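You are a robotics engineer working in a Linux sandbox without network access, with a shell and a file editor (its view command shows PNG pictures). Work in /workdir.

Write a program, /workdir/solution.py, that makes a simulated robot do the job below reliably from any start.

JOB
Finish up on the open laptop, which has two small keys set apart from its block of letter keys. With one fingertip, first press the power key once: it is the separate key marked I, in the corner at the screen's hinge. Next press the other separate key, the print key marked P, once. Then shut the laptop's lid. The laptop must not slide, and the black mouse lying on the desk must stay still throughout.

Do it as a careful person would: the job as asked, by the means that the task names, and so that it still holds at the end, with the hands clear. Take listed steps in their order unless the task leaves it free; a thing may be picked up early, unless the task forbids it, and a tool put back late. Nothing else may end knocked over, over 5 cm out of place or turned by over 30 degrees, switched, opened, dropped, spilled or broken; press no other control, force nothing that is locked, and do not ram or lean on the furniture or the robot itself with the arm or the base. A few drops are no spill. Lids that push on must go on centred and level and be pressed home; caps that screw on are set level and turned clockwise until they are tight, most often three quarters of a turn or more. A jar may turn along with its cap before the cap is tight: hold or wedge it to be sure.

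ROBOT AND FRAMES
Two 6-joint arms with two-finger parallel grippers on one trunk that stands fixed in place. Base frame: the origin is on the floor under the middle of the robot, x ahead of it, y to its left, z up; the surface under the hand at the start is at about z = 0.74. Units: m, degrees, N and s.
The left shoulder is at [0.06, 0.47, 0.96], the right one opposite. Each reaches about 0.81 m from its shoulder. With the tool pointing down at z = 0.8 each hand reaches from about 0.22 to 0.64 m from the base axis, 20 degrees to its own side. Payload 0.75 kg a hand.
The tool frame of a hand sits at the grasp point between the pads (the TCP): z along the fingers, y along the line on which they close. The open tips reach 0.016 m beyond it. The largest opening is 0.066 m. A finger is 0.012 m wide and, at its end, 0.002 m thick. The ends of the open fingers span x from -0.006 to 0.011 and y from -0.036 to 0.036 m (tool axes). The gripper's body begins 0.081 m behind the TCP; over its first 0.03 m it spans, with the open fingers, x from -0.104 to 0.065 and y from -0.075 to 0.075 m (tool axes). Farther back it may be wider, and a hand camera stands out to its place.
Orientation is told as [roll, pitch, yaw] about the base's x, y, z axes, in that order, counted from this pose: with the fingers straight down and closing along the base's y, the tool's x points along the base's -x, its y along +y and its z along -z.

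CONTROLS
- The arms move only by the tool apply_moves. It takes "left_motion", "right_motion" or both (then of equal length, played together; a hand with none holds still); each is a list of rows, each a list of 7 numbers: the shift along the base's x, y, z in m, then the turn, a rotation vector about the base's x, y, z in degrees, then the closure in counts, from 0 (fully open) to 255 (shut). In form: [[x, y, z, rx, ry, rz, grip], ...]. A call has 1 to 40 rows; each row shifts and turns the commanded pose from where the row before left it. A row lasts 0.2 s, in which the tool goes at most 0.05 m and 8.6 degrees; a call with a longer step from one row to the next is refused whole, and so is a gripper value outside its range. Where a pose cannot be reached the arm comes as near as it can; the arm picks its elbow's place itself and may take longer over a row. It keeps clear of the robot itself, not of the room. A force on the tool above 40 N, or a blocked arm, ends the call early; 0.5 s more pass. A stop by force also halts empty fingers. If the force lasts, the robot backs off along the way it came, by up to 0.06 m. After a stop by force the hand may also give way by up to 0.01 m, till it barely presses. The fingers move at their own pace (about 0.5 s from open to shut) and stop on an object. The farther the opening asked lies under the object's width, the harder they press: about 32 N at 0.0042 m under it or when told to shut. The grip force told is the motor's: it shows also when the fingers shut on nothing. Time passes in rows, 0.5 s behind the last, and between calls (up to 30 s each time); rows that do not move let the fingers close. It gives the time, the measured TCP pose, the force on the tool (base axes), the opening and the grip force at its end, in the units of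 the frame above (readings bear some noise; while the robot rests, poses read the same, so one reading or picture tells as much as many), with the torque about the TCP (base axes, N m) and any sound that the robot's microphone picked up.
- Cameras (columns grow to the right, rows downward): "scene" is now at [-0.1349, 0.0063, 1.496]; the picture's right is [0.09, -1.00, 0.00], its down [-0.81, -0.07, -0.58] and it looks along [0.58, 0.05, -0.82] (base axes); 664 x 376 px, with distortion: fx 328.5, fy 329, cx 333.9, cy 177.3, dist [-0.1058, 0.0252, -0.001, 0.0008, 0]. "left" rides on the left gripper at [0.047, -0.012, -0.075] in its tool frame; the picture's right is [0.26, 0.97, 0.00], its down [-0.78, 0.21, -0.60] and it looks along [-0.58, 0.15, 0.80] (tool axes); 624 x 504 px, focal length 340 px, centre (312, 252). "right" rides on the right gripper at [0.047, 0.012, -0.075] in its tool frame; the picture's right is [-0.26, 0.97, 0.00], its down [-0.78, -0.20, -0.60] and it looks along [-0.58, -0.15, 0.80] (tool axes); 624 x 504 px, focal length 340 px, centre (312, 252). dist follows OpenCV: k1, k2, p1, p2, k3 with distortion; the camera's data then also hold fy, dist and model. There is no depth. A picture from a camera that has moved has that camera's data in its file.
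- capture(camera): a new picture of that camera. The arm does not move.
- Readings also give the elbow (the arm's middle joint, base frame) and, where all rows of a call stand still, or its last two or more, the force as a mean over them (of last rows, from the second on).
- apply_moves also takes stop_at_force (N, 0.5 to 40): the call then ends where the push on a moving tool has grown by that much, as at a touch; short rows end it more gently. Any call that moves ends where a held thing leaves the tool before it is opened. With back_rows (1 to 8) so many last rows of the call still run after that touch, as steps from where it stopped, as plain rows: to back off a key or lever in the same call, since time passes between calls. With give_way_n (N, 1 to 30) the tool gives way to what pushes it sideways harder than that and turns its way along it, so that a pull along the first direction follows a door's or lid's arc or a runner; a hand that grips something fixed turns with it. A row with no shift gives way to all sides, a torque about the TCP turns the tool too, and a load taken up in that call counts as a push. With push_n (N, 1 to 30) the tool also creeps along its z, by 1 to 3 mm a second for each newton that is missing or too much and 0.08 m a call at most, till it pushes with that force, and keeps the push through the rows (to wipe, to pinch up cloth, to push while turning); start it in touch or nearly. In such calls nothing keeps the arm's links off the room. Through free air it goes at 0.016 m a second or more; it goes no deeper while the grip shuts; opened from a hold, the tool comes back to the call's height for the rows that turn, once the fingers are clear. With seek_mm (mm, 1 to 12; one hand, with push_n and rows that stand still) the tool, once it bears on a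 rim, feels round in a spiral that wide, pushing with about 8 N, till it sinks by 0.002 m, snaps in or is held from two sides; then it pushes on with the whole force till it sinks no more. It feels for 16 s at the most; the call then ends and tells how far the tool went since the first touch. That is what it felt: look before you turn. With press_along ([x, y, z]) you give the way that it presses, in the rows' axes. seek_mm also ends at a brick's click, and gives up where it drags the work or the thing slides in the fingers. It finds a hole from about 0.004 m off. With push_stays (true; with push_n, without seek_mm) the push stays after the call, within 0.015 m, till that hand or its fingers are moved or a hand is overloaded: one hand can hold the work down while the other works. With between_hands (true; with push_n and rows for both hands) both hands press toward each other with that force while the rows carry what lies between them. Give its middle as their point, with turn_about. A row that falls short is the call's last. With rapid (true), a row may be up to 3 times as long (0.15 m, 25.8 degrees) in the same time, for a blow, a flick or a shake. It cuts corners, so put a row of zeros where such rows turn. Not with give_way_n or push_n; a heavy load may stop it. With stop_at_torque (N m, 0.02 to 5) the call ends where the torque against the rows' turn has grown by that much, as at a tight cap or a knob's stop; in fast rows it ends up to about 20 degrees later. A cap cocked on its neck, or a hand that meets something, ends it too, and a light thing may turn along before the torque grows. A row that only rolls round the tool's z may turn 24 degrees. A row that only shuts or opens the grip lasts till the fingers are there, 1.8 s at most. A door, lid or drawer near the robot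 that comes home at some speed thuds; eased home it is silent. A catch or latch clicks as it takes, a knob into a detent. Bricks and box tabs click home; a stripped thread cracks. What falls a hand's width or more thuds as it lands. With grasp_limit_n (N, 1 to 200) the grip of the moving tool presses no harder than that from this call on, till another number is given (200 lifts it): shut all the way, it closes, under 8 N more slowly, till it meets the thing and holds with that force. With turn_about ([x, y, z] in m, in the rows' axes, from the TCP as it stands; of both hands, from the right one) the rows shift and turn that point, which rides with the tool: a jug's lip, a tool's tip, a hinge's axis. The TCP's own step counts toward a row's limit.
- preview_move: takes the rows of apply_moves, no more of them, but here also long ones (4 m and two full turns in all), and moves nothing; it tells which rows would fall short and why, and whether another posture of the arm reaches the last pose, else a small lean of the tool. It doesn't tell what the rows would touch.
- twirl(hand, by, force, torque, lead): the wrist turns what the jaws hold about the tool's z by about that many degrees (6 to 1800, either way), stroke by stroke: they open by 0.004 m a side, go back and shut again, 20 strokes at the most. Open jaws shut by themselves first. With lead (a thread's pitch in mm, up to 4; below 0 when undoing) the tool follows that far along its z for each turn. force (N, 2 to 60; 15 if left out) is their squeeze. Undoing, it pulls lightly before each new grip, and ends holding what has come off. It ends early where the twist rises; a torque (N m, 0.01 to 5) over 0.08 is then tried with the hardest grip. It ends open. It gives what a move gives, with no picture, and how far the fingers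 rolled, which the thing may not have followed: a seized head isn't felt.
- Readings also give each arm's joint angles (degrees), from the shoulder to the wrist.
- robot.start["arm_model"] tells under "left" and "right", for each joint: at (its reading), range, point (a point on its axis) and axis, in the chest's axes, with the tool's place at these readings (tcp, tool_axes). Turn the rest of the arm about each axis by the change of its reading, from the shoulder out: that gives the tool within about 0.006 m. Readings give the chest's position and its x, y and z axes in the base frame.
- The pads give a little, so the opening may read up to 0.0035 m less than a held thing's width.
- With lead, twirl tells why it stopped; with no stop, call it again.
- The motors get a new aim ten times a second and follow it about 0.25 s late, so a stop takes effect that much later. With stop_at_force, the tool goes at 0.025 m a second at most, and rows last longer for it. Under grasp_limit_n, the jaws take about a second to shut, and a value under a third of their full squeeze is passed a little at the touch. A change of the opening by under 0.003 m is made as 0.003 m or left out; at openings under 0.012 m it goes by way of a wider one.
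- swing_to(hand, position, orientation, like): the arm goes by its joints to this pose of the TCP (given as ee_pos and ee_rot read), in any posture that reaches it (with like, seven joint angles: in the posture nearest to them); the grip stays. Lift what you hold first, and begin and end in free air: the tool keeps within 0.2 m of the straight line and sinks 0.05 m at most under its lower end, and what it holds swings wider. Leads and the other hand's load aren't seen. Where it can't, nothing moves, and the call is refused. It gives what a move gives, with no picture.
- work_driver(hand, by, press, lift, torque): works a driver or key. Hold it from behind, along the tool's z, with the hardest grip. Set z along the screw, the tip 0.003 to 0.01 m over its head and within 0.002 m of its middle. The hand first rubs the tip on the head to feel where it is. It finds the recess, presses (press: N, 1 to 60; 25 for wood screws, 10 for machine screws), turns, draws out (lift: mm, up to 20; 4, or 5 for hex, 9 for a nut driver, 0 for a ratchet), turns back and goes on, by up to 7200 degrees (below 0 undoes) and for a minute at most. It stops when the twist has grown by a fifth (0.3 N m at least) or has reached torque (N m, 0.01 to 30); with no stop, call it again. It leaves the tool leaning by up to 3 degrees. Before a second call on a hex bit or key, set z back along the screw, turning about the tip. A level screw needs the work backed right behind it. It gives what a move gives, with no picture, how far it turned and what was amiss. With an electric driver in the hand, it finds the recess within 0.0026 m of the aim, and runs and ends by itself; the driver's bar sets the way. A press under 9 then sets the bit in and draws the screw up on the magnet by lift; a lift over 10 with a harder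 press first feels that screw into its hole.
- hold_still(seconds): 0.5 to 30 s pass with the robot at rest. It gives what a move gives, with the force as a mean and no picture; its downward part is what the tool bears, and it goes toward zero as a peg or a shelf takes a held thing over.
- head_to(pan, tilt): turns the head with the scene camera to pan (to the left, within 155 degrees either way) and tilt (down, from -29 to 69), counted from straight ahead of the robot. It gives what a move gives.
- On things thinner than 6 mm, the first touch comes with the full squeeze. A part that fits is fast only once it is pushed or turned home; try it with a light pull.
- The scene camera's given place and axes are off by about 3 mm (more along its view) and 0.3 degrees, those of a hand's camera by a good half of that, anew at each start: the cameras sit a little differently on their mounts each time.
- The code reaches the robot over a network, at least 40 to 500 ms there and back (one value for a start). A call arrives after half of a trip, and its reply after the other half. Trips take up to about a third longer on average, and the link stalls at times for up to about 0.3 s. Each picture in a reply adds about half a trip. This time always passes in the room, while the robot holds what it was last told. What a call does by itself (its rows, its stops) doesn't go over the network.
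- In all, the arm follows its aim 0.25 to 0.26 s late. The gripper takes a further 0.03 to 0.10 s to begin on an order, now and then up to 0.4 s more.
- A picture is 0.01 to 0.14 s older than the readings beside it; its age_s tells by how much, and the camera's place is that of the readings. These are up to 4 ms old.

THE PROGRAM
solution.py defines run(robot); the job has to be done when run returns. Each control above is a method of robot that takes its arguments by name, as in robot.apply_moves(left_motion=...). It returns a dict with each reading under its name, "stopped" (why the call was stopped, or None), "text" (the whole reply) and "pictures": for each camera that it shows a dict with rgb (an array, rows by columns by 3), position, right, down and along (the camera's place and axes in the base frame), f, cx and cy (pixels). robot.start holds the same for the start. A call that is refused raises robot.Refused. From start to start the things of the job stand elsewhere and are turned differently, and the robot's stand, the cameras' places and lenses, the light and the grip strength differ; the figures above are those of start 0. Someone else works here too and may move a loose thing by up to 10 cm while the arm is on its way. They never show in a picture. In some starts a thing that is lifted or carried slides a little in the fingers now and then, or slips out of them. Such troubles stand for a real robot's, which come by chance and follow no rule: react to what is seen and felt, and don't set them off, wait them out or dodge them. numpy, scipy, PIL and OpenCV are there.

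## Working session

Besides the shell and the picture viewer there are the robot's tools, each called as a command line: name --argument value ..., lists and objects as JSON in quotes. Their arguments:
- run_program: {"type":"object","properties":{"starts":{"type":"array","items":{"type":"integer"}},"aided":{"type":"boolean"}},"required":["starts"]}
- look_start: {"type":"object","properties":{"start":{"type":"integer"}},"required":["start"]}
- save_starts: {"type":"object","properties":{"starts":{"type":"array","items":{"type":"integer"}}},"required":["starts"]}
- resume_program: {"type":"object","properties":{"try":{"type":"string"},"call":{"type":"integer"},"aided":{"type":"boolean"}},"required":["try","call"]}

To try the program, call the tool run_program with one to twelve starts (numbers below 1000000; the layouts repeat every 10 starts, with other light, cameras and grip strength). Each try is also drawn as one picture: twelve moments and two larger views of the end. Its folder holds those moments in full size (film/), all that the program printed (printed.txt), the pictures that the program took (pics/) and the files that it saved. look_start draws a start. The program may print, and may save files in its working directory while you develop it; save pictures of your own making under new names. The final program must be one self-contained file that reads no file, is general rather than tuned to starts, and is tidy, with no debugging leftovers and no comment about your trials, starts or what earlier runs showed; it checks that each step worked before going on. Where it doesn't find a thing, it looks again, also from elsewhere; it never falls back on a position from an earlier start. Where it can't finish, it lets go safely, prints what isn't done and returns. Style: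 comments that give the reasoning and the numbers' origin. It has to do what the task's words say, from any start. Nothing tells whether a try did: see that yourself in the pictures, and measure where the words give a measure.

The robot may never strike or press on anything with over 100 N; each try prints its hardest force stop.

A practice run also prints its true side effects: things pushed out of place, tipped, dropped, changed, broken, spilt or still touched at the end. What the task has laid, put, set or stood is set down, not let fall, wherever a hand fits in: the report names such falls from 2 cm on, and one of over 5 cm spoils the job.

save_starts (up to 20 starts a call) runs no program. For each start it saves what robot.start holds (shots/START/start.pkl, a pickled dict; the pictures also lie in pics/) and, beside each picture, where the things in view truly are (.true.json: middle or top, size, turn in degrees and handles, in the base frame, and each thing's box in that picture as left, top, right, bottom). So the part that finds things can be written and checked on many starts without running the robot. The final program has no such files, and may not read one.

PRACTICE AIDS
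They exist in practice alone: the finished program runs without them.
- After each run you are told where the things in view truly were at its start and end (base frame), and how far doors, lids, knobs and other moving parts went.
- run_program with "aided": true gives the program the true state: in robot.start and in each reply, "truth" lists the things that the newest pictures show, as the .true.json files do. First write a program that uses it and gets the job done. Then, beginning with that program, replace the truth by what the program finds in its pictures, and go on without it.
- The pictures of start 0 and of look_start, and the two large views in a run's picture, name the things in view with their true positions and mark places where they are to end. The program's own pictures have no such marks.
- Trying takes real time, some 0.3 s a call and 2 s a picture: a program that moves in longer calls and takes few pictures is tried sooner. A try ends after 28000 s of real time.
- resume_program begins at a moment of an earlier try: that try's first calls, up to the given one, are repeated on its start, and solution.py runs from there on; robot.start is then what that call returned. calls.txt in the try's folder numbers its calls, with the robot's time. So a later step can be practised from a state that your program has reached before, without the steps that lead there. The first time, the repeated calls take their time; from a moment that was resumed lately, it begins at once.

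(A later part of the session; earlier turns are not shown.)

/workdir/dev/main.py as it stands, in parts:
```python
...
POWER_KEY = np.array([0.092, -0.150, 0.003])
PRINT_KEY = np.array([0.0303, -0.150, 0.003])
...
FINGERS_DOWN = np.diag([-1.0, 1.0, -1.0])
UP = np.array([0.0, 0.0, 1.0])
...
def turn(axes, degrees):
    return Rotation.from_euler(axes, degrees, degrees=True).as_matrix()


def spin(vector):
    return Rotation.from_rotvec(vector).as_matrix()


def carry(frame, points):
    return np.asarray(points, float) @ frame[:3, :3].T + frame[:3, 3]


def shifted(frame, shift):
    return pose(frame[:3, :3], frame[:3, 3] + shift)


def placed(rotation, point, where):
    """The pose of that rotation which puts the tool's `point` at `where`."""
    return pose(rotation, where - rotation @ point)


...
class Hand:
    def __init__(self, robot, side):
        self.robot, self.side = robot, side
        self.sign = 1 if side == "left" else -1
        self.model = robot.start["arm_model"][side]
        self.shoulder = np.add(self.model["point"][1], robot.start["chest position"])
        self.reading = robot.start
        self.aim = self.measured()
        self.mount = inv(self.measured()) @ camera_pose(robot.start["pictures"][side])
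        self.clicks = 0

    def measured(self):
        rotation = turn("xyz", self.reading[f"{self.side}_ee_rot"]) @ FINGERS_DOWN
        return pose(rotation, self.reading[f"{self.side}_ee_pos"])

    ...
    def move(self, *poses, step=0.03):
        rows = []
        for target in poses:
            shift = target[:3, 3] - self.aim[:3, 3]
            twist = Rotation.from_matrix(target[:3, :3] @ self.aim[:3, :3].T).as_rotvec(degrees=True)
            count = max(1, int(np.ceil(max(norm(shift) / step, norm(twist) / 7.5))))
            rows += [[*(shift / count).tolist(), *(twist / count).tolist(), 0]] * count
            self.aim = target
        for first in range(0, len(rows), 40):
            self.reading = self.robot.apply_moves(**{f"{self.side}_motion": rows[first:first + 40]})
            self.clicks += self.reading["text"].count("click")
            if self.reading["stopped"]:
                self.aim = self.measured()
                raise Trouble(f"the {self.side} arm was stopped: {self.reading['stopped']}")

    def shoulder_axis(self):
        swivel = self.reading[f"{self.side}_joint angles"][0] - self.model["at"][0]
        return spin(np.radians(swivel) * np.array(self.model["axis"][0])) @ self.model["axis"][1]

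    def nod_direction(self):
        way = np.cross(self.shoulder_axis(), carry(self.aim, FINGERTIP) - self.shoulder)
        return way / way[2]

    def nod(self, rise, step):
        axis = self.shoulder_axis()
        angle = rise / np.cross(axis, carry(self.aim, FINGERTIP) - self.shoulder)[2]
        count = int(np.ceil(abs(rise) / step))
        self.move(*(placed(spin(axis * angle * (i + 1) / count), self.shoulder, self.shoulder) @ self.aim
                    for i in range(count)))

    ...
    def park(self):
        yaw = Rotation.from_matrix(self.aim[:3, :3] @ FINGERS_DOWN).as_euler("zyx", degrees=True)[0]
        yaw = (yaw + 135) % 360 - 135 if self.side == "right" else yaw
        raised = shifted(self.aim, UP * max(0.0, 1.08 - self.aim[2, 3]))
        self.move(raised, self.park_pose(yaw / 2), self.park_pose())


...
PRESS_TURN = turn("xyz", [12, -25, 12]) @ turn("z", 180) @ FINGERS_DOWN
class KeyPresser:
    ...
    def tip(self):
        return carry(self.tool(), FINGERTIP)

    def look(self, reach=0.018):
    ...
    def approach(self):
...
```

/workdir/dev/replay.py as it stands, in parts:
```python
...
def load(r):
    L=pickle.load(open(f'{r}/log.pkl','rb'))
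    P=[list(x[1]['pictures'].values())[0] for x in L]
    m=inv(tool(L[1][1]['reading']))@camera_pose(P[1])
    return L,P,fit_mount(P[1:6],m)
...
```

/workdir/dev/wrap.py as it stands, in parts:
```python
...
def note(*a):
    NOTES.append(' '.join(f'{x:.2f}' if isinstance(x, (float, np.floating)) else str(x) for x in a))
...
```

View /workdir/runs/013_start3/film.png

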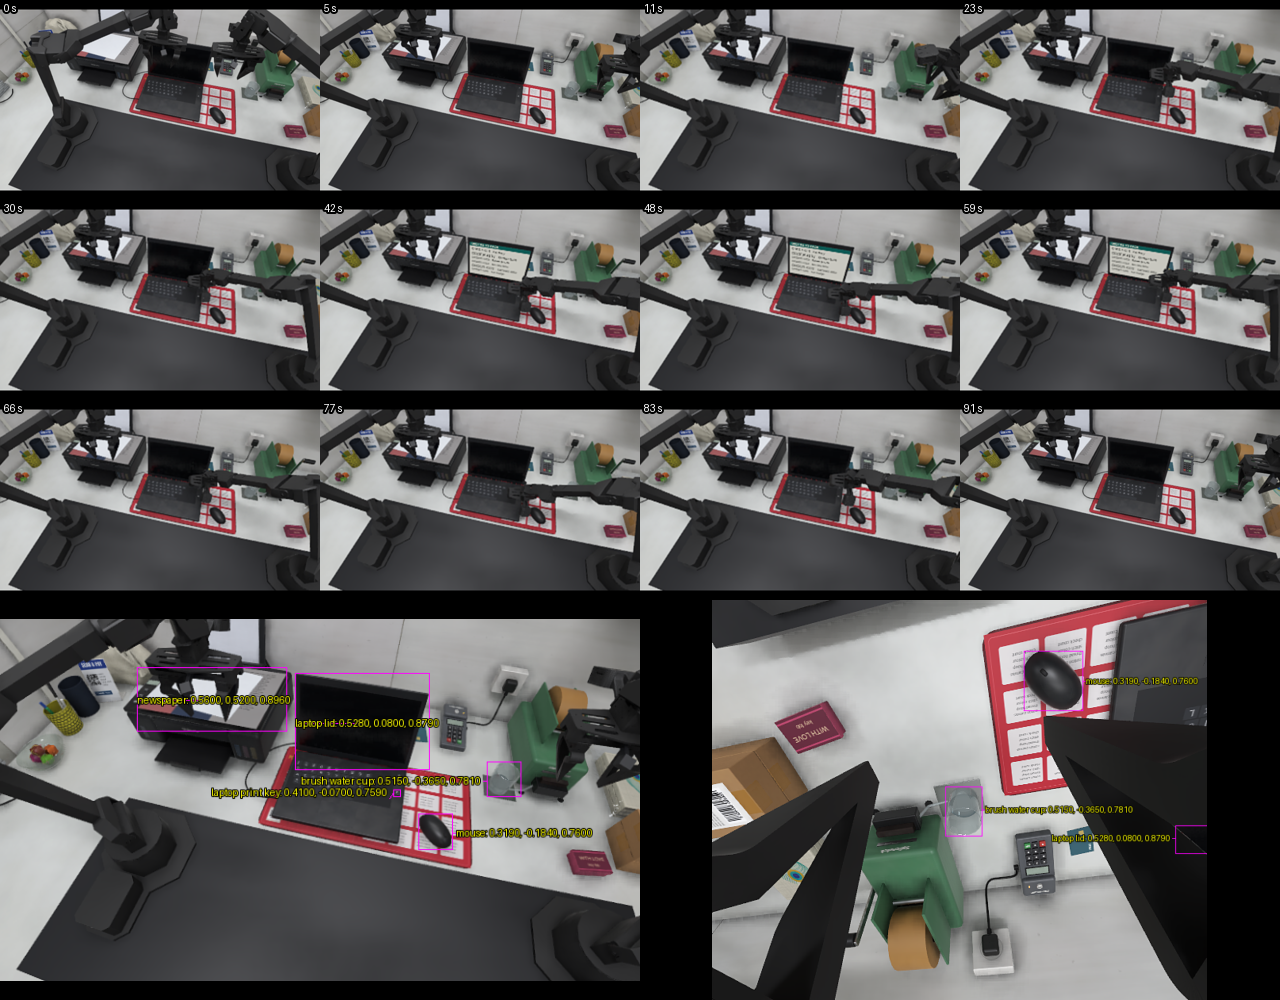

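```bash
cd /workdir; cat > dev/exp14.py <<'E'

import json
def run(robot):
    hands = left, right = Hand(robot, "left"), Hand(robot, "right")
    for hand in hands:
        hand.park()
    P = KeyPresser(right); hand = right
    P.approach()
    def feel(): P.read_camera = hand.measured() @ hand.mount
    def steer(t):
        hand.move(shifted(hand.aim, P.laptop[:3, :3] @ (t - P.tip())), step=0.015); feel()
    def truth():
        T = {t['name']: t for t in robot.log[-1][1]['truth']}
        return T.get('laptop lid', {}).get('now'), T.get('mouse', {}).get('centre')
    V = VARIANTS
    out = []
    P.steer(POWER_KEY + [-0.012, 0, 0.075]); P.steer(POWER_KEY + [0, 0, 0.045])
    lit = P.glow > 0; lid, _ = truth()
    for k in range(COUNT):
        key = POWER_KEY if k % 2 == 0 else PRINT_KEY
        name, stroke = V[(k // 2) % len(V)]
        steer(key + [-0.005, 0, 0.06])
        for height in (0.04, 0.028, 0.018):
            slant = P.laptop[:3, :3].T @ hand.nod_direction()
            steer(key + [0, 0, height] + slant * [1, 1, 0] * 0.018)
            if height == 0.04: P.look()
        hand.nod(key[2] + 0.004 - P.tip()[2], 0.003); feel()
        c0 = hand.clicks; aim = (P.tip() - key) * 1e3
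        more = stroke(P, hand, key, c0); feel()
        low = (P.tip() - key) * 1e3; c1 = hand.clicks; F = hand.reading['right_wrist_force'][2]
        hand.nod(0.05, 0.0126)
        hand.move(shifted(hand.aim, UP * 0.04)); P.look()
        now = P.glow > 0 if key is POWER_KEY else lit
        l, m = truth()
        out.append(dict(v=name, key='IP'[k % 2], down=c1 - c0, up=hand.clicks - c1, toggled=bool(now != lit), more=more, aim=aim.round(1).tolist(), low=low.round(1).tolist(), F=F, lid=l, dlid=None if None in (l, lid) else round(l - lid, 1), mouse=m))
        lit, lid = now, l
        json.dump(out, open('stats.json', 'w'))
        robot.log[:] = robot.log[-1:]

def simple(depth, step, extra=0.002):
    def stroke(P, hand, key, c0):
        hand.nod(key[2] - depth - P.tip()[2], step)
        for more in range(12):
            if hand.clicks > c0: break
            hand.nod(-extra, step)
        return more
    return stroke
COUNT = 32
VARIANTS = [('mid9', simple(0.009, 0.003)), ('slow9', simple(0.009, 0.001)), ('fast9', simple(0.009, 0.007)), ('creep', simple(0.004, 0.001, 0.0015))]
E
cat > dev/st.py <<'E'
import json,sys,collections,numpy as np
R=[]
for d in sys.argv[1:]:
    try: S=json.load(open(d+'/stats.json'))
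    except Exception: print(d,'none');continue
    for s in S: s['d']=d
    R+=S; print(d,len(S),'mouse',S[0]['mouse'],[s['mouse'] for s in S if s['mouse']][-1],'lid',S[-1]['lid'])
G=collections.defaultdict(list)
for s in R:G[s['v'],s['key']].append(s)
bad=lambda s:s['down']!=1 or s['up'] or (s['key']=='I' and not s['toggled'])
for k,g in sorted(G.items()):
    dl=[s['dlid'] for s in g if s['dlid'] is not None and s['lid']<104.9]
    print(k,'n',len(g),'bad',sum(map(bool,map(bad,g))),'more %.1f'%np.mean([s['more'] for s in g]),'low',np.mean([s['low'] for s in g],0).round(1),np.std([s['low'] for s in g],0).round(1),'F %.1f'%np.mean([s['F'] for s in g]),'dlid %.2f %.1f'%(np.mean(dl),np.max(dl)) if dl else '')
for s in R:
    if bad(s):print({k:v for k,v in s.items() if k not in('mouse','lid')})
E
cat dev/main.py dev/exp14.py dev/wrap.py > solution.py
```

```text
(no output)
```

run_program --starts '[1,3]' --aided true

```text
start 1: the program crashed; ended at 239 s after 204 calls; force stops 1, the hardest at 40 N; side effects: desk mat is still touched; picture: runs/014_start1/film.png
truly, at the start (base frame, m): laptop power key middle [0.472, -0.07, 0.759], slid to -0.0 (shut 0.0, open 0.003); laptop print key middle [0.41, -0.07, 0.759], slid to -0.0 (shut 0.0, open 0.003); laptop lid middle [0.524, 0.08, 0.88], turned to 100.2 degrees (shut 0.0, open 105.0); mouse middle [0.467, -0.17, 0.76], turned 19.0 degrees; desk mat middle [0.38, 0.0, 0.741], turned -90.0 degrees; laptop middle [0.38, 0.08, 0.751], turned -90.0 degrees
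truly, at the end (base frame, m): laptop power key middle [0.472, -0.067, 0.759], slid to -0.0 (shut 0.0, open 0.003); laptop print key middle [0.41, -0.068, 0.759], slid to -0.0 (shut 0.0, open 0.003); laptop lid middle [0.533, 0.083, 0.878], turned to 105.0 degrees (shut 0.0, open 105.0); mouse middle [0.465, -0.171, 0.76], turned 19.0 degrees; pattern sheet middle [0.46, -0.015, 0.74], its own corners [[0.562, -0.093, 0.74], [0.568, 0.055, 0.74], [0.358, 0.063, 0.74], [0.353, -0.085, 0.74]], 100% lying open; desk mat middle [0.38, 0.001, 0.741], turned -90.0 degrees; laptop middle [0.38, 0.082, 0.751], turned -90.0 degrees; bank card middle [0.69, -0.12, 0.74], turned 8.0 degrees; laptop cord middle [0.513, 0.226, 0.745]; brush water cup middle [0.515, -0.365, 0.781], turned 0.0 degrees; card reader middle [0.72, -0.236, 0.767], turned -90.0 degrees; card reader cord middle [0.78, -0.336, 0.786]; newspaper middle [0.56, 0.52, 0.896], its own corners [[0.436, 0.712, 0.896], [0.429, 0.332, 0.896], [0.684, 0.328, 0.897], [0.691, 0.708, 0.897]], 100% lying open
truly, parts that move: laptop power key slides from 0 (shut) to 3 (open) mm: -0 at the start, -0 to 3 on the way, -0 at the end; laptop print key slides from 0 (shut) to 3 (open) mm: -0 at the start, -0 to 3 on the way, -0 at the end; laptop lid turns from 0 (shut) to 105 (open) degrees: 100.2 at the start, 100.2 to 105 on the way, 105 at the end
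Traceback (most recent call last):
  File "solution.py", line 584, in run
    try: _run(spy)
         ~~~~^^^^^
  File "solution.py", line 534, in run
    more = stroke(P, hand, key, c0); feel()
  File "solution.py", line 550, in stroke
    hand.nod(-extra, step)
    ~~~~~~~~^^^^^^^^^^^^^^
  File "solution.py", line 334, in nod
    self.move(*(placed(spin(axis * angle * (i + 1) / count), self.shoulder, self.shoulder) @ self.aim
    ~~~~~~~~~^^^^^^^^^^^^^^^^^^^^^^^^^^^^^^^^^^^^^^^^^^^^^^^^^^^^^^^^^^^^^^^^^^^^^^^^^^^^^^^^^^^^^^^^
  File "solution.py", line 320, in move
    raise Trouble(f"the {self.side} arm was stopped: {self.reading['stopped']}")
<run_path>.Trouble: the right arm was stopped: stopped in row 1 (right hand): the force on the tool passed its limit at 40 N (the readings are from after the stop); the commanded pose is now the measured one

start 3: the program crashed; ended at 278 s after 219 calls; force stops 1, the hardest at 40 N; side effects: desk mat is still touched; laptop is still touched; picture: runs/014_start3/film.png
truly, at the start (base frame, m): laptop power key middle [0.472, -0.07, 0.759], slid to -0.0 (shut 0.0, open 0.003); laptop print key middle [0.41, -0.07, 0.759], slid to -0.0 (shut 0.0, open 0.003); laptop lid middle [0.524, 0.08, 0.88], turned to 100.1 degrees (shut 0.0, open 105.0); mouse middle [0.319, -0.184, 0.76], turned 131.0 degrees; laptop middle [0.38, 0.08, 0.751], turned -90.0 degrees; desk mat middle [0.38, 0.0, 0.741], turned -90.0 degrees; laptop cord middle [0.513, 0.225, 0.745]
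truly, at the end (base frame, m): laptop power key middle [0.472, -0.065, 0.759], slid to -0.0 (shut 0.0, open 0.003); laptop print key middle [0.41, -0.066, 0.759], slid to -0.0 (shut 0.0, open 0.003); laptop lid middle [0.534, 0.085, 0.878], turned to 105.0 degrees (shut 0.0, open 105.0); mouse middle [0.316, -0.182, 0.76], turned 131.0 degrees; pattern sheet middle [0.46, -0.015, 0.74], its own corners [[0.562, -0.093, 0.74], [0.568, 0.055, 0.74], [0.358, 0.063, 0.74], [0.352, -0.085, 0.74]], 100% lying open; desk mat middle [0.38, 0.003, 0.741], turned -90.0 degrees; laptop middle [0.38, 0.084, 0.751], turned -90.0 degrees; bank card middle [0.69, -0.12, 0.74], turned 8.0 degrees; laptop cord middle [0.513, 0.226, 0.745]; card reader five key middle [0.685, -0.23, 0.772], slid to -0.0 (shut 0.0, open 0.003); brush water cup middle [0.515, -0.365, 0.781], turned 0.0 degrees; card reader middle [0.72, -0.236, 0.767], turned -90.0 degrees; card reader cord middle [0.78, -0.336, 0.786]; newspaper middle [0.56, 0.52, 0.896], its own corners [[0.436, 0.712, 0.896], [0.429, 0.332, 0.896], [0.684, 0.328, 0.897], [0.691, 0.708, 0.897]], 100% lying open
truly, parts that move: laptop power key slides from 0 (shut) to 3 (open) mm: -0 at the start, -0 to 3 on the way, -0 at the end; laptop print key slides from 0 (shut) to 3 (open) mm: -0 at the start, -0 to 3 on the way, -0 at the end; laptop lid turns from 0 (shut) to 105 (open) degrees: 100.1 at the start, 100.1 to 105 on the way, 105 at the end; card reader five key slides from 0 (shut) to 3 (open) mm: -0 at the start, -0 to -0 on the way, -0 at the end
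Traceback (most recent call last):
  File "solution.py", line 584, in run
    try: _run(spy)
         ~~~~^^^^^
  File "solution.py", line 534, in run
    more = stroke(P, hand, key, c0); feel()
  File "solution.py", line 550, in stroke
    hand.nod(-extra, step)
    ~~~~~~~~^^^^^^^^^^^^^^
  File "solution.py", line 334, in nod
    self.move(*(placed(spin(axis * angle * (i + 1) / count), self.shoulder, self.shoulder) @ self.aim
    ~~~~~~~~~^^^^^^^^^^^^^^^^^^^^^^^^^^^^^^^^^^^^^^^^^^^^^^^^^^^^^^^^^^^^^^^^^^^^^^^^^^^^^^^^^^^^^^^^
  File "solution.py", line 320, in move
    raise Trouble(f"the {self.side} arm was stopped: {self.reading['stopped']}")
<run_path>.Trouble: the right arm was stopped: stopped in row 1 (right hand): the force on the tool passed its limit at 40 N (the readings are from after the stop); the commanded pose is now the measured one
```

```bash
cd /workdir; python dev/st.py runs/014*
```

```text
runs/014_start1 16 mouse [0.467, -0.171, 0.76] [0.465, -0.172, 0.76] lid 105.0
runs/014_start3 16 mouse [0.318, -0.184, 0.76] [0.316, -0.184, 0.76] lid 105.0
('creep', 'I') n 4 bad 0 more 2.8 low [ 1.2 -1.5 -4.6] [1.4 0.9 1.5] F 7.2 dlid 0.20 0.2
('creep', 'P') n 4 bad 1 more 4.5 low [ 0.3 -2.2 -3.1] [2.6 2.3 2.4] F 12.7 dlid 0.20 0.2
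('fast9', 'I') n 4 bad 1 more 0.0 low [ 0.4 -2.5 -4.4] [1.5 1.4 0.6] F 8.1 dlid 0.23 0.5
('fast9', 'P') n 4 bad 1 more 0.2 low [-1.2 -2.6 -5.2] [2.7 1.8 1.1] F 8.7 dlid 0.75 1.4
('mid9', 'I') n 4 bad 1 more 0.0 low [-0.4 -2.8 -5.8] [1.8 0.5 1. ] F 7.3 dlid 0.43 0.7
('mid9', 'P') n 4 bad 0 more 0.0 low [-0.  -3.1 -5.1] [1.5 1.1 0.4] F 8.6 dlid 0.23 0.3
('slow9', 'I') n 4 bad 2 more 0.0 low [ 0.9 -2.6 -4.8] [1.9 1.4 0.5] F 6.9 dlid 0.80 1.3
('slow9', 'P') n 4 bad 2 more 0.0 low [-0.4 -2.5 -5.2] [1.5 1.4 1. ] F 8.0 dlid 0.67 0.9
{'v': 'mid9', 'key': 'I', 'down': 2, 'up': 0, 'toggled': False, 'more': 0, 'aim': [0.2, -0.7, 3.1], 'low': [-1.7, -2.8, -5.3], 'F': 6.8, 'dlid': 0.4, 'd': 'runs/014_start1'}
{'v': 'slow9', 'key': 'P', 'down': 2, 'up': 0, 'toggled': False, 'more': 0, 'aim': [1.1, 0.2, 6.3], 'low': [-1.6, -3.5, -6.3], 'F': 7.6, 'dlid': 0.3, 'd': 'runs/014_start1'}
{'v': 'fast9', 'key': 'P', 'down': 2, 'up': 0, 'toggled': False, 'more': 0, 'aim': [-1.5, 0.4, 3.3], 'low': [-4.6, -2.3, -6.0], 'F': 6.5, 'dlid': 0.1, 'd': 'runs/014_start1'}
{'v': 'slow9', 'key': 'I', 'down': 3, 'up': 0, 'toggled': True, 'more': 0, 'aim': [1.6, 1.2, 4.6], 'low': [1.4, -1.1, -4.7], 'F': 8.2, 'dlid': 1.3, 'd': 'runs/014_start1'}
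{'v': 'slow9', 'key': 'P', 'down': 2, 'up': 0, 'toggled': False, 'more': 0, 'aim': [0.7, 1.1, 6.3], 'low': [-0.6, -1.5, -4.5], 'F': 10.0, 'dlid': 0.8, 'd': 'runs/014_start1'}
{'v': 'fast9', 'key': 'I', 'down': 2, 'up': 0, 'toggled': False, 'more': 0, 'aim': [1.2, -2.1, 3.1], 'low': [-0.3, -4.5, -4.7], 'F': 7.2, 'dlid': 0.5, 'd': 'runs/014_start3'}
{'v': 'slow9', 'key': 'I', 'down': 2, 'up': 0, 'toggled': False, 'more': 0, 'aim': [3.9, -0.1, 4.8], 'low': [3.8, -1.6, -4.1], 'F': 7.3, 'dlid': 0.0, 'd': 'runs/014_start3'}
{'v': 'creep', 'key': 'P', 'down': 0, 'up': 0, 'toggled': False, 'more': 11, 'aim': [3.6, 0.6, 5.6], 'low': [4.8, -1.5, 0.8], 'F': 26.1, 'dlid': 0.0, 'd': 'runs/014_start3'}
```

View /workdir/runs/014_start3/film.png

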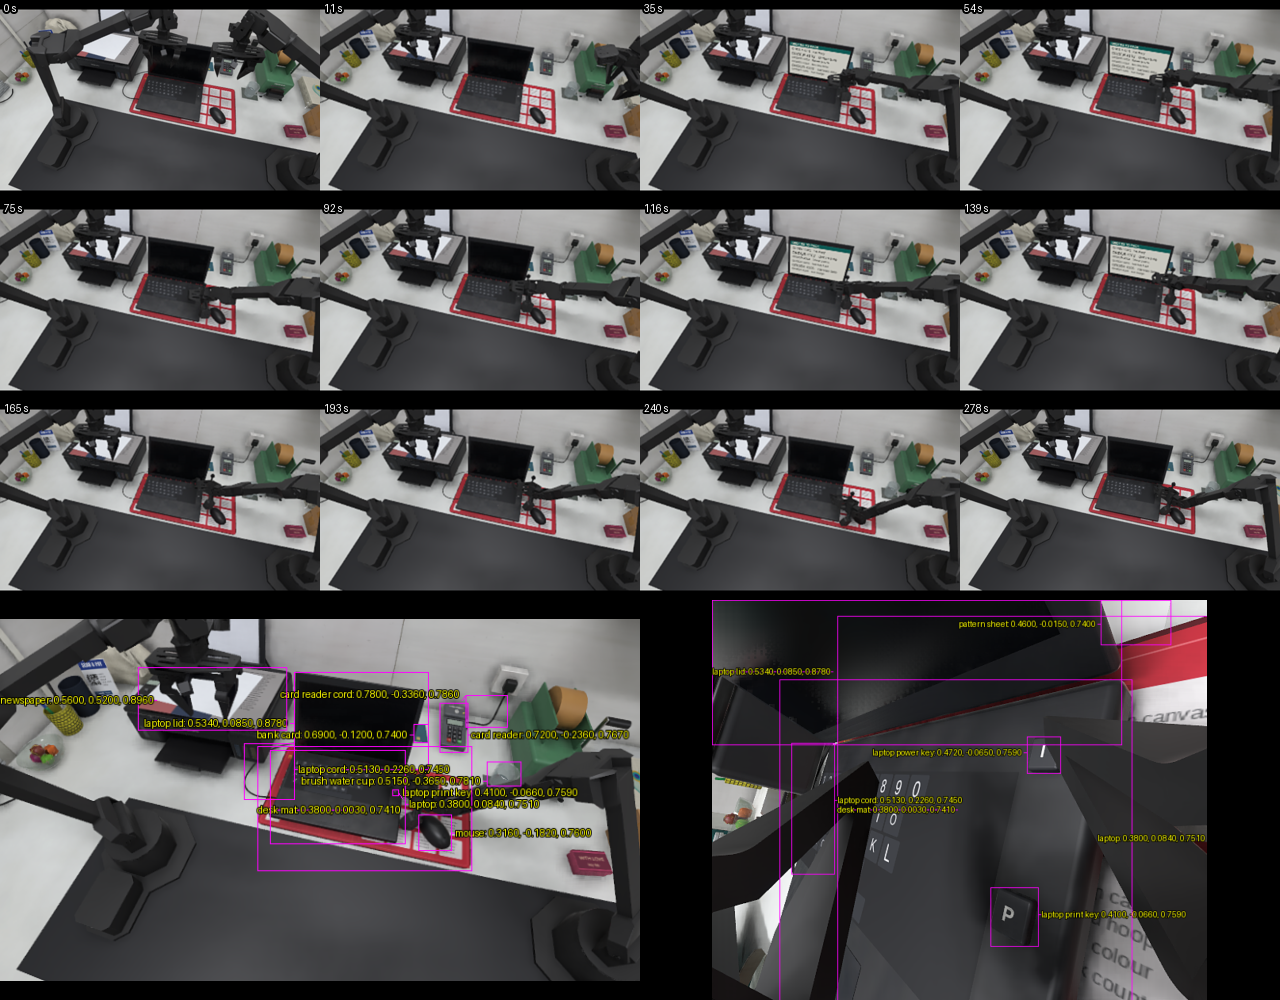

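```bash
cd /workdir; grep '^tip' runs/014_start3/notes.txt | grep -o 'rot \[[^]]*\]' | awk 'NR%4==0' | paste -sd' '; python - <<'E'
import json
for d in ('runs/014_start1','runs/014_start3'):
    print([(s['v'][:4]+s['key'],s['down'],s['dlid']) for s in json.load(open(d+'/stats.json'))])
E
ls -la --time-style=full-iso runs/014_start*/calls.txt
```

```text
rot [0.4 0.3 0.7] rot [ 2.7 -2.2  0.7] rot [ 6.8 -5.6  0.4] rot [11.4 -9.8  0.4] rot [ 16.4 -13.4   0.6] rot [ 21.  -16.4   1.1] rot [ 25.2 -19.5   1.1] rot [ 29.3 -22.    1.2] rot [ 32.2 -24.4   1.4]
[('mid9I', 2, 0.4), ('mid9P', 1, 0.2), ('slowI', 1, 0.3), ('slowP', 2, 0.3), ('fastI', 1, 0.2), ('fastP', 2, 0.1), ('creeI', 1, 0.2), ('creeP', 1, 0.2), ('mid9I', 1, 0.2), ('mid9P', 1, 0.2), ('slowI', 3, 1.3), ('slowP', 2, 0.8), ('fastI', 1, 0.0), ('fastP', 1, 0.4), ('creeI', 1, 0.0), ('creeP', 1, 0.0)]
[('mid9I', 1, 0.7), ('mid9P', 1, 0.3), ('slowI', 1, 0.8), ('slowP', 1, 0.9), ('fastI', 2, 0.5), ('fastP', 1, 1.4), ('creeI', 1, 0.2), ('creeP', 1, 0.1), ('mid9I', 1, 0.0), ('mid9P', 1, 0.0), ('slowI', 2, 0.0), ('slowP', 1, 0.0), ('fastI', 1, 0.0), ('fastP', 1, 0.0), ('creeI', 1, 0.0), ('creeP', 0, 0.0)]
-rw-r--r-- 1 agent agent 4525 1970-01-01 00:00:00.000000000 +0000 runs/014_start1/calls.txt
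-rw-r--r-- 1 agent agent 4893 1970-01-01 00:00:00.000000000 +0000 runs/014_start3/calls.txt
```

```bash
cd /workdir; python - <<'E'
s=open('dev/main.py').read()
s=s.replace("*(twist / count).tolist(), 0]] * count","*(twist / count).tolist(), self.grip]] * count").replace("        self.clicks = 0\n","        self.clicks = 0\n        self.grip = 0\n")
open('dev/main.py','w').write(s)
E
cat > dev/expbase.py <<'E'

import json
def run(robot):
    global FINGERTIP
    hands = left, right = Hand(robot, "left"), Hand(robot, "right")
    for hand in hands:
        hand.park()
    P = KeyPresser(right); hand = right
    P.approach()
    def feel(): P.read_camera = hand.measured() @ hand.mount
    P.feel = feel
    def steer(t, rot=None):
        target = shifted(hand.aim if rot is None else placed(rot, FINGERTIP, carry(hand.aim, FINGERTIP)), P.laptop[:3, :3] @ (t - P.tip()))
        hand.move(target, step=0.015); feel()
    def truth():
        T = {t['name']: t for t in robot.log[-1][1]['truth']}
        return T.get('laptop lid', {}).get('now'), T.get('mouse', {}).get('centre')
    out = []
    base = hand.aim[:3, :3] @ PRESS_TURN.T
    rng = np.random.default_rng(int(robot.start['right_ee_pos'][0] * 1e4))
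    OPEN_TIP = FINGERTIP.copy()
    for rnd in range(ROUNDS):
      for vi in rng.permutation(len(VARIANTS)):
        name, stroke, opt = VARIANTS[vi]
        key = POWER_KEY if opt.get('key') == 'I' or (opt.get('key') == 'both' and rnd % 2) else PRINT_KEY
        rot = base @ turn("xyz", opt.get('rot', [12, -25, 12])) @ turn("z", 180) @ FINGERS_DOWN
        grip = opt.get('grip', 0)
        tip = OPEN_TIP - [0, 0.033 * grip / 255, 0]
        FINGERTIP = OPEN_TIP; hand.grip = 0
        steer(key + [0, 0, 0.08], rot)
        FINGERTIP = tip
        steer(key + [0, 0, 0.035])
        try: P.look()
        except LostSight: print('lost', name)
        lid, mouse = truth(); robot.log[:] = robot.log[-1:]
        hand.grip = grip
        steer(key + [0, 0, 0.028])
        for k in range(BLOCK):
            off = np.r_[rng.uniform(-0.0015, 0.0015, 2), 0]
            slant = P.laptop[:3, :3].T @ hand.nod_direction()
            if k == 0:
                steer(key + [0, 0, 0.018] + slant * [1, 1, 0] * (0.018 if not opt.get('cart') else 0))
                home = hand.aim
            else:
                home = shifted(home, -0.5 * np.r_[miss[:2], 0])
                hand.move(shifted(home, UP * 0.012 + off), shifted(home, off), step=0.006); feel()
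            c0 = hand.clicks; aim = (P.tip() - key) * 1e3
            more = stroke(P, hand, key, c0); feel()
            miss = P.tip() - key - off + [0.001, 0.001, 0]
            low = (P.tip() - key) * 1e3; c1 = hand.clicks; F = hand.reading['right_wrist_force'][2]
            hand.nod(0.055, 0.014); feel()
            out.append(dict(v=name, key='I' if key is POWER_KEY else 'P', down=c1 - c0, up=hand.clicks - c1, toggled=True, more=more, aim=aim.round(1).tolist(), low=low.round(1).tolist(), F=F, lid=lid, dlid=None, mouse=mouse))
            json.dump(out, open('stats.json', 'w'))
    hand.move(shifted(hand.aim, UP * 0.1))

def simple(depth, step, extra=0.002, pre=None):
    def stroke(P, hand, key, c0):
        if pre is not None:
            hand.nod(key[2] + pre - P.tip()[2], 0.004); P.feel()
        hand.nod(key[2] - depth - P.tip()[2], step)
        for more in range(7):
            if hand.clicks > c0: break
            hand.nod(-extra, step)
        return more
    return stroke
def cart(depth, step, extra=0.002):
    def stroke(P, hand, key, c0):
        hand.move(shifted(hand.aim, UP * (key[2] - depth - P.tip()[2])), step=step)
        for more in range(7):
            if hand.clicks > c0: break
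            hand.move(shifted(hand.aim, -UP * extra), step=step)
        return more
    return stroke
E
cat > dev/v.py <<'E'
ROUNDS, BLOCK = 2, 5
mid = simple(0.009, 0.003)
VARIANTS = [('mid9', mid, {}), ('creep', simple(0.003, 0.002, 0.0015), {}), ('cart', cart(0.009, 0.003), dict(cart=1)),
  ('vfast', simple(0.009, 0.02, pre=0.005), {}), ('shut', mid, dict(grip=255)), ('flat', mid, dict(rot=[10, 0, 12])),
  ('half', mid, dict(grip=100)), ('roll25', mid, dict(rot=[25, -8, 12]))]
E
cat dev/main.py dev/expbase.py dev/v.py dev/wrap.py > solution.py
```

```text
(no output)
```

run_program --starts '[1,4]' --aided true

```text
start 1: the program ran to its end; ended at 596 s after 381 calls; force stops 0; side effects: none; picture: runs/015_start1/film.png
truly, at the start (base frame, m): laptop power key middle [0.472, -0.07, 0.759], slid to -0.0 (shut 0.0, open 0.003); laptop print key middle [0.41, -0.07, 0.759], slid to -0.0 (shut 0.0, open 0.003); laptop lid middle [0.524, 0.08, 0.88], turned to 100.2 degrees (shut 0.0, open 105.0); mouse middle [0.467, -0.17, 0.76], turned 19.0 degrees; desk mat middle [0.38, 0.0, 0.741], turned -90.0 degrees; laptop middle [0.38, 0.08, 0.751], turned -90.0 degrees
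truly, at the end (base frame, m): laptop power key middle [0.47, -0.075, 0.759], slid to -0.0 (shut 0.0, open 0.003); laptop print key middle [0.408, -0.074, 0.759], slid to -0.0 (shut 0.0, open 0.003); laptop lid middle [0.534, 0.074, 0.878], turned to 105.0 degrees (shut 0.0, open 105.0); mouse middle [0.465, -0.179, 0.76], turned 14.0 degrees; desk mat middle [0.379, -0.004, 0.741], turned -91.0 degrees; laptop middle [0.38, 0.076, 0.751], turned -91.0 degrees; laptop cord middle [0.513, 0.225, 0.745]; brush water cup middle [0.515, -0.365, 0.781], turned 0.0 degrees; card reader middle [0.72, -0.236, 0.767], turned -90.0 degrees; newspaper middle [0.56, 0.52, 0.896], its own corners [[0.436, 0.712, 0.896], [0.429, 0.332, 0.896], [0.684, 0.328, 0.897], [0.691, 0.708, 0.897]], 100% lying open
truly, parts that move: laptop power key slides from 0 (shut) to 3 (open) mm: -0 at the start, -0 to -0 on the way, -0 at the end; laptop print key slides from 0 (shut) to 3 (open) mm: -0 at the start, -0 to 3 on the way, -0 at the end; laptop lid turns from 0 (shut) to 105 (open) degrees: 100.2 at the start, 100.2 to 105 on the way, 105 at the end

start 4: the program ran to its end; ended at 610 s after 418 calls; force stops 0; side effects: none; picture: runs/015_start4/film.png
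truly, at the start (base frame, m): laptop power key middle [0.522, -0.07, 0.759], slid to -0.0 (shut 0.0, open 0.003); laptop print key middle [0.46, -0.07, 0.759], slid to -0.0 (shut 0.0, open 0.003); laptop lid middle [0.574, 0.08, 0.88], turned to 100.2 degrees (shut 0.0, open 105.0); mouse middle [0.501, -0.194, 0.76], turned 63.0 degrees; laptop middle [0.43, 0.08, 0.751], turned -90.0 degrees; desk mat middle [0.43, 0.0, 0.741], turned -90.0 degrees
truly, at the end (base frame, m): laptop power key middle [0.518, -0.075, 0.759], slid to -0.0 (shut 0.0, open 0.003); laptop print key middle [0.456, -0.074, 0.759], slid to -0.0 (shut 0.0, open 0.003); laptop lid middle [0.581, 0.074, 0.878], turned to 105.0 degrees (shut 0.0, open 105.0); mouse middle [0.494, -0.201, 0.76], turned 61.0 degrees; desk mat middle [0.427, -0.003, 0.741], turned -91.0 degrees; laptop middle [0.428, 0.076, 0.751], turned -91.0 degrees; laptop cord middle [0.563, 0.225, 0.745]; brush water cup middle [0.565, -0.365, 0.781], turned 0.0 degrees; card reader middle [0.77, -0.236, 0.767], turned -90.0 degrees
truly, parts that move: laptop power key slides from 0 (shut) to 3 (open) mm: -0 at the start, -0 to -0 on the way, -0 at the end; laptop print key slides from 0 (shut) to 3 (open) mm: -0 at the start, -0 to 3 on the way, -0 at the end; laptop lid turns from 0 (shut) to 105 (open) degrees: 100.2 at the start, 100.2 to 105 on the way, 105 at the end
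```

```bash
cd /workdir; sed -i "s/^    if bad(s):print.*/    if bad(s):print(s['d'][-2:],s['v'],s['key'],s['down'],s['up'],'more',s['more'],s['low'],s['F'])/" dev/st.py; python dev/st.py runs/015*
```

```text
runs/015_start1 80 mouse [0.467, -0.17, 0.76] [0.464, -0.178, 0.76] lid 105.0
runs/015_start4 80 mouse [0.501, -0.194, 0.76] [0.495, -0.2, 0.76] lid 105.0
('cart', 'P') n 20 bad 2 more 0.2 low [-1.  -1.4 -5.6] [0.9 1.1 0.3] F 8.6 
('creep', 'P') n 20 bad 3 more 3.6 low [-2.  -2.  -4.6] [1.6 1.1 0.5] F 6.3 
('flat', 'P') n 20 bad 5 more 0.9 low [-2.  -1.  -6.2] [1.3 1.4 0.7] F 5.7 
('half', 'P') n 20 bad 3 more 0.5 low [-1.6 -1.8 -5.6] [1.8 1.4 0.7] F 6.9 
('mid9', 'P') n 20 bad 1 more 0.3 low [-1.4 -1.3 -5.1] [1.7 1.2 0.4] F 6.9 
('roll25', 'P') n 20 bad 0 more 0.7 low [-1.4 -2.1 -5.5] [1.3 1.2 0.5] F 6.0 
('shut', 'P') n 20 bad 5 more 0.7 low [-1.8 -1.3 -5.3] [1.3 1.4 0.5] F 6.5 
('vfast', 'P') n 20 bad 0 more 0.1 low [-1.5 -2.  -5.6] [1.6 1.7 0.4] F 7.1 
t1 mid9 P 2 0 more 0 [-2.3, -1.0, -5.6] 6.1
t1 shut P 2 0 more 1 [-0.8, -1.4, -5.8] 4.6
t1 shut P 2 0 more 0 [-1.6, -1.1, -6.1] 5.6
t1 shut P 2 0 more 0 [-2.7, 0.3, -5.8] 5.8
t1 creep P 2 0 more 5 [-2.1, -4.6, -5.2] 5.7
t1 creep P 2 0 more 2 [-0.5, -1.7, -4.4] 4.8
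t1 creep P 2 0 more 2 [-1.5, -2.7, -5.2] 4.5
t1 half P 2 0 more 1 [-1.3, -4.4, -5.4] 6.1
t1 half P 2 0 more 0 [-1.1, -2.6, -6.2] 8.5
t1 flat P 2 0 more 0 [-3.5, -1.1, -7.2] 6.3
t1 shut P 1 1 more 0 [-2.1, 0.3, -5.6] 6.6
t1 half P 2 0 more 1 [-1.9, 0.4, -6.3] 8.4
t4 flat P 3 0 more 1 [-4.1, -1.4, -6.5] 4.6
t4 flat P 1 1 more 1 [0.4, -0.3, -6.6] 6.8
t4 flat P 1 1 more 1 [-0.4, -1.2, -6.0] 4.3
t4 shut P 1 1 more 1 [-0.5, -1.0, -4.5] 6.7
t4 cart P 1 1 more 2 [-1.0, -1.1, -5.7] 8.0
t4 cart P 1 1 more 0 [-1.4, -2.1, -5.8] 8.1
t4 flat P 1 1 more 3 [-2.8, -0.4, -5.6] 4.3
```

```bash
cd /workdir; python - <<'E'
s=open('dev/expbase.py').read()
a=s.index("        for k in range(BLOCK):"); b=s.index("def simple(")
s=s[:a]+'''        slant = P.laptop[:3, :3].T @ hand.nod_direction()
        off = np.r_[rng.uniform(-0.002, 0.002, 2), 0]
        steer(key + off + [0, 0, 0.018] + slant * [1, 1, 0] * 0.021)
        hand.nod(key[2] + 0.005 - P.tip()[2], 0.004); feel()
        for k in range(BLOCK):
            c0 = hand.clicks; aim = (P.tip() - key) * 1e3
            c1, more = stroke(P, hand, key, c0); feel()
            F = hand.reading['right_wrist_force'][2]
            out.append(dict(v=name, key='I' if key is POWER_KEY else 'P', down=c1 - c0, up=hand.clicks - c1, toggled=True, more=more, aim=aim.round(1).tolist(), low=aim.round(1).tolist(), F=F, lid=lid, dlid=None, mouse=mouse))
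        json.dump(out, open('stats.json', 'w'))
        hand.nod(0.04, 0.02); feel()
    hand.move(shifted(hand.aim, UP * 0.1))

def swing(hand, heights):
    axis = hand.shoulder_axis(); start = hand.aim
    per = 1 / np.cross(axis, carry(start, FINGERTIP) - hand.shoulder)[2]
    hand.move(*(placed(spin(axis * per * h), hand.shoulder, hand.shoulder) @ start for h in heights), step=0.0499)
def tap(depth, rows, back=(0.035, 0.04)):
    def stroke(P, hand, key, c0):
        top = key[2] - P.tip()[2]
        low = top - depth
        swing(hand, [low * r for r in rows] + [low + back[0], low + back[0] + back[1], top + 0.025, top + 0.012, top + 0.005])
        return hand.clicks, 0
    return stroke
def held(depth):
    def stroke(P, hand, key, c0):
        low = key[2] - P.tip()[2] - depth
        swing(hand, [low]); c1 = hand.clicks
        swing(hand, [0.04, 0.07, depth + 0.025, depth + 0.012, depth + 0.005])
        return c1, 0
    return stroke
'''
open('dev/expbase2.py','w').write(s)
E
cat > dev/v.py <<'E'
ROUNDS, BLOCK = 2, 10
A, B = dict(key='both'), dict(key='both', rot=[24, -22, 12])
VARIANTS = [('tap14h_A', tap(0.014, [1, 1]), A), ('tap14h_B', tap(0.014, [1, 1]), B), ('tap22_A', tap(0.022, [1]), A), ('tap22_B', tap(0.022, [1]), B),
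  ('held13_A', held(0.013), A), ('held13_B', held(0.013), B)]
E
cat dev/main.py dev/expbase2.py dev/v.py dev/wrap.py > solution.py
```

```text
(no output)
```

run_program --starts '[1,4]' --aided true

```text
start 1: the program crashed; ended at 248 s after 175 calls; force stops 1, the hardest at 40 N; side effects: laptop power is still touched; picture: runs/016_start1/film.png
truly, at the start (base frame, m): laptop power key middle [0.472, -0.07, 0.759], slid to -0.0 (shut 0.0, open 0.003); laptop print key middle [0.41, -0.07, 0.759], slid to -0.0 (shut 0.0, open 0.003); laptop lid middle [0.524, 0.08, 0.88], turned to 100.2 degrees (shut 0.0, open 105.0); mouse middle [0.467, -0.17, 0.76], turned 19.0 degrees; desk mat middle [0.38, 0.0, 0.741], turned -90.0 degrees; laptop middle [0.38, 0.08, 0.751], turned -90.0 degrees
truly, at the end (base frame, m): laptop power key middle [0.469, -0.074, 0.756], slid to 0.003 (shut 0.0, open 0.003); laptop print key middle [0.407, -0.073, 0.759], slid to -0.0 (shut 0.0, open 0.003); laptop lid middle [0.532, 0.076, 0.878], turned to 104.7 degrees (shut 0.0, open 105.0); mouse middle [0.461, -0.178, 0.76], turned 16.0 degrees; desk mat middle [0.378, -0.003, 0.741], turned -91.0 degrees; laptop middle [0.379, 0.078, 0.751], turned -91.0 degrees; bank card middle [0.69, -0.12, 0.74], turned 8.0 degrees; laptop cord middle [0.513, 0.225, 0.745]; brush water cup middle [0.515, -0.365, 0.781], turned 0.0 degrees; card reader middle [0.72, -0.236, 0.767], turned -90.0 degrees; card reader cord middle [0.78, -0.336, 0.786]; newspaper middle [0.56, 0.52, 0.896], its own corners [[0.436, 0.712, 0.896], [0.429, 0.332, 0.896], [0.684, 0.328, 0.897], [0.691, 0.708, 0.897]], 100% lying open
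truly, parts that move: laptop power key slides from 0 (shut) to 3 (open) mm: -0 at the start, -0 to 3 on the way, 3 at the end; laptop print key slides from 0 (shut) to 3 (open) mm: -0 at the start, -0 to 3 on the way, -0 at the end; laptop lid turns from 0 (shut) to 105 (open) degrees: 100.2 at the start, 100.2 to 105 on the way, 104.7 at the end
Traceback (most recent call last):
  File "solution.py", line 608, in run
    try: _run(spy)
         ~~~~^^^^^
  File "solution.py", line 550, in run
    c1, more = stroke(P, hand, key, c0); feel()
               ~~~~~~^^^^^^^^^^^^^^^^^^
  File "solution.py", line 571, in stroke
    swing(hand, [low]); c1 = hand.clicks
    ~~~~~^^^^^^^^^^^^^
  File "solution.py", line 560, in swing
    hand.move(*(placed(spin(axis * per * h), hand.shoulder, hand.shoulder) @ start for h in heights), step=0.0499)
    ~~~~~~~~~^^^^^^^^^^^^^^^^^^^^^^^^^^^^^^^^^^^^^^^^^^^^^^^^^^^^^^^^^^^^^^^^^^^^^^^^^^^^^^^^^^^^^^^^^^^^^^^^^^^^^
  File "solution.py", line 321, in move
    raise Trouble(f"the {self.side} arm was stopped: {self.reading['stopped']}")
<run_path>.Trouble: the right arm was stopped: stopped in row 1 (right hand): the force on the tool passed its limit at 40 N (the readings are from after the stop); the commanded pose is now the measured one

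start 4: the program ran to its end; ended at 364 s after 260 calls; force stops 0; side effects: none; picture: runs/016_start4/film.png
truly, at the start (base frame, m): laptop power key middle [0.522, -0.07, 0.759], slid to -0.0 (shut 0.0, open 0.003); laptop print key middle [0.46, -0.07, 0.759], slid to -0.0 (shut 0.0, open 0.003); laptop lid middle [0.574, 0.08, 0.88], turned to 100.2 degrees (shut 0.0, open 105.0); mouse middle [0.501, -0.194, 0.76], turned 63.0 degrees; laptop middle [0.43, 0.08, 0.751], turned -90.0 degrees; desk mat middle [0.43, 0.0, 0.741], turned -90.0 degrees
truly, at the end (base frame, m): laptop print key middle [0.455, -0.075, 0.759], slid to -0.0 (shut 0.0, open 0.003); laptop lid middle [0.581, 0.073, 0.878], turned to 104.9 degrees (shut 0.0, open 105.0); mouse middle [0.488, -0.208, 0.76], turned 61.0 degrees; desk mat middle [0.426, -0.005, 0.741], turned -91.0 degrees; laptop middle [0.428, 0.076, 0.751], turned -91.0 degrees; laptop cord middle [0.563, 0.225, 0.745]; brush water cup middle [0.565, -0.365, 0.781], turned 0.0 degrees; card reader middle [0.77, -0.236, 0.767], turned -90.0 degrees
truly, parts that move: laptop power key slides from 0 (shut) to 3 (open) mm: -0 at the start, -0 to 3 on the way, -0 at the end; laptop print key slides from 0 (shut) to 3 (open) mm: -0 at the start, -0 to 3 on the way, -0 at the end; laptop lid turns from 0 (shut) to 105 (open) degrees: 100.2 at the start, 100.2 to 105 on the way, 104.9 at the end
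```

```bash
cd /workdir; cat > dev/st2.py <<'E'
import json,sys,collections,numpy as np,itertools
G=collections.defaultdict(list)
for d in sys.argv[1:]:
    try: S=json.load(open(d+'/stats.json'))
    except Exception: print(d,'none');continue
    for k,g in itertools.groupby(S,lambda s:(s['v'],s['key'])):
        g=list(g);G[k[0]].append((k[1],g))
for v,bl in sorted(G.items()):
    A=[s for _,g in bl for s in g]
    print(f"{v:10s} n={len(A)} miss={sum(s['down']+s['up']==0 for s in A)} multi={sum(s['down']+s['up']>1 for s in A)} up={sum(s['up']>0 for s in A)} ",' '.join(k+':'+''.join(str(min(9,s['down']+s['up'])) for s in g) for k,g in sorted(bl,key=lambda b:b[0])))
E
python dev/st2.py runs/016*
```

```text
held13_A   n=30 miss=0 multi=1 up=0  I:1111111111 P:1111111111 P:1112111111
held13_B   n=30 miss=0 multi=2 up=0  I:1111121211 P:1111111111 P:1111111111
tap14h_A   n=40 miss=0 multi=3 up=0  I:1111111121 I:1211111111 P:1111211111 P:1111111111
tap14h_B   n=30 miss=0 multi=2 up=0  I:2111111111 P:1111111111 P:1112111111
tap22_A    n=30 miss=0 multi=3 up=0  I:1111111211 P:1111121111 P:1121111111
tap22_B    n=30 miss=0 multi=1 up=0  I:1111111111 P:2111111111 P:1111111111
```

```bash
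cd /workdir; python - <<'E'
s=open('dev/expbase.py').read()
a=s.index("        for k in range(BLOCK):"); b=s.index("def simple(")
s=s[:a]+'''        slant = P.laptop[:3, :3].T @ hand.nod_direction()
        steer(key + [0, 0, 0.018] + slant * [1, 1, 0] * 0.021)
        hand.nod(key[2] + 0.002 - P.tip()[2], 0.004); feel()
        nm = 'laptop power key' if key is POWER_KEY else 'laptop print key'
        def show(tag):
            feel(); T = {t['name']: t for t in hand.reading.get('truth', [])}
            note(tag, (P.tip() - key) * 1e3, 'key', 1e3 * T.get(nm, {}).get('now', np.nan), 'lid', T.get('laptop lid', {}).get('now'), 'F', hand.reading['right_wrist_force'], 'w', hand.reading['right_gripper_width'] * 1e3, hand.clicks)
        note(name)
        for k in range(22):
            hand.nod(-0.0007, 0.004); show('dn')
        for k in range(6):
            hand.reading = robot.hold_still(seconds=1.0); hand.clicks += hand.reading['text'].count('click'); show('hold')
        for k in range(16):
            hand.nod(0.002, 0.004); show('up')
        hand.nod(0.04, 0.02); feel()
    hand.move(shifted(hand.aim, UP * 0.1))
ROUNDS = 1
VARIANTS = [('P', None, {}), ('I', None, dict(key='I'))]
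'''
open('dev/exp17.py','w').write(s)
E
cat dev/main.py dev/exp17.py dev/wrap.py > solution.py
```

```text
(no output)
```

run_program --starts '[1]' --aided true

```text
start 1: the program ran to its end; ended at 122 s after 118 calls; force stops 0; side effects: none; picture: runs/017_start1/film.png
truly, at the start (base frame, m): laptop power key middle [0.472, -0.07, 0.759], slid to -0.0 (shut 0.0, open 0.003); laptop print key middle [0.41, -0.07, 0.759], slid to -0.0 (shut 0.0, open 0.003); laptop lid middle [0.524, 0.08, 0.88], turned to 100.2 degrees (shut 0.0, open 105.0); mouse middle [0.467, -0.17, 0.76], turned 19.0 degrees; desk mat middle [0.38, 0.0, 0.741], turned -90.0 degrees; laptop middle [0.38, 0.08, 0.751], turned -90.0 degrees
truly, at the end (base frame, m): laptop power key middle [0.472, -0.07, 0.759], slid to -0.0 (shut 0.0, open 0.003); laptop print key middle [0.41, -0.07, 0.759], slid to -0.0 (shut 0.0, open 0.003); laptop lid middle [0.526, 0.08, 0.88], turned to 101.2 degrees (shut 0.0, open 105.0); mouse middle [0.466, -0.171, 0.76], turned 19.0 degrees; desk mat middle [0.38, 0.0, 0.741], turned -90.0 degrees; laptop middle [0.38, 0.08, 0.751], turned -90.0 degrees; laptop cord middle [0.513, 0.226, 0.745]; brush water cup middle [0.515, -0.365, 0.781], turned 0.0 degrees; card reader middle [0.72, -0.236, 0.767], turned -90.0 degrees; newspaper middle [0.56, 0.52, 0.896], its own corners [[0.436, 0.712, 0.896], [0.429, 0.332, 0.896], [0.684, 0.328, 0.897], [0.691, 0.708, 0.897]], 100% lying open
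truly, parts that move: laptop power key slides from 0 (shut) to 3 (open) mm: -0 at the start, -0 to 3 on the way, -0 at the end; laptop print key slides from 0 (shut) to 3 (open) mm: -0 at the start, -0 to 3 on the way, -0 at the end; laptop lid turns from 0 (shut) to 105 (open) degrees: 100.2 at the start, 100.2 to 101.2 on the way, 101.2 at the end
```

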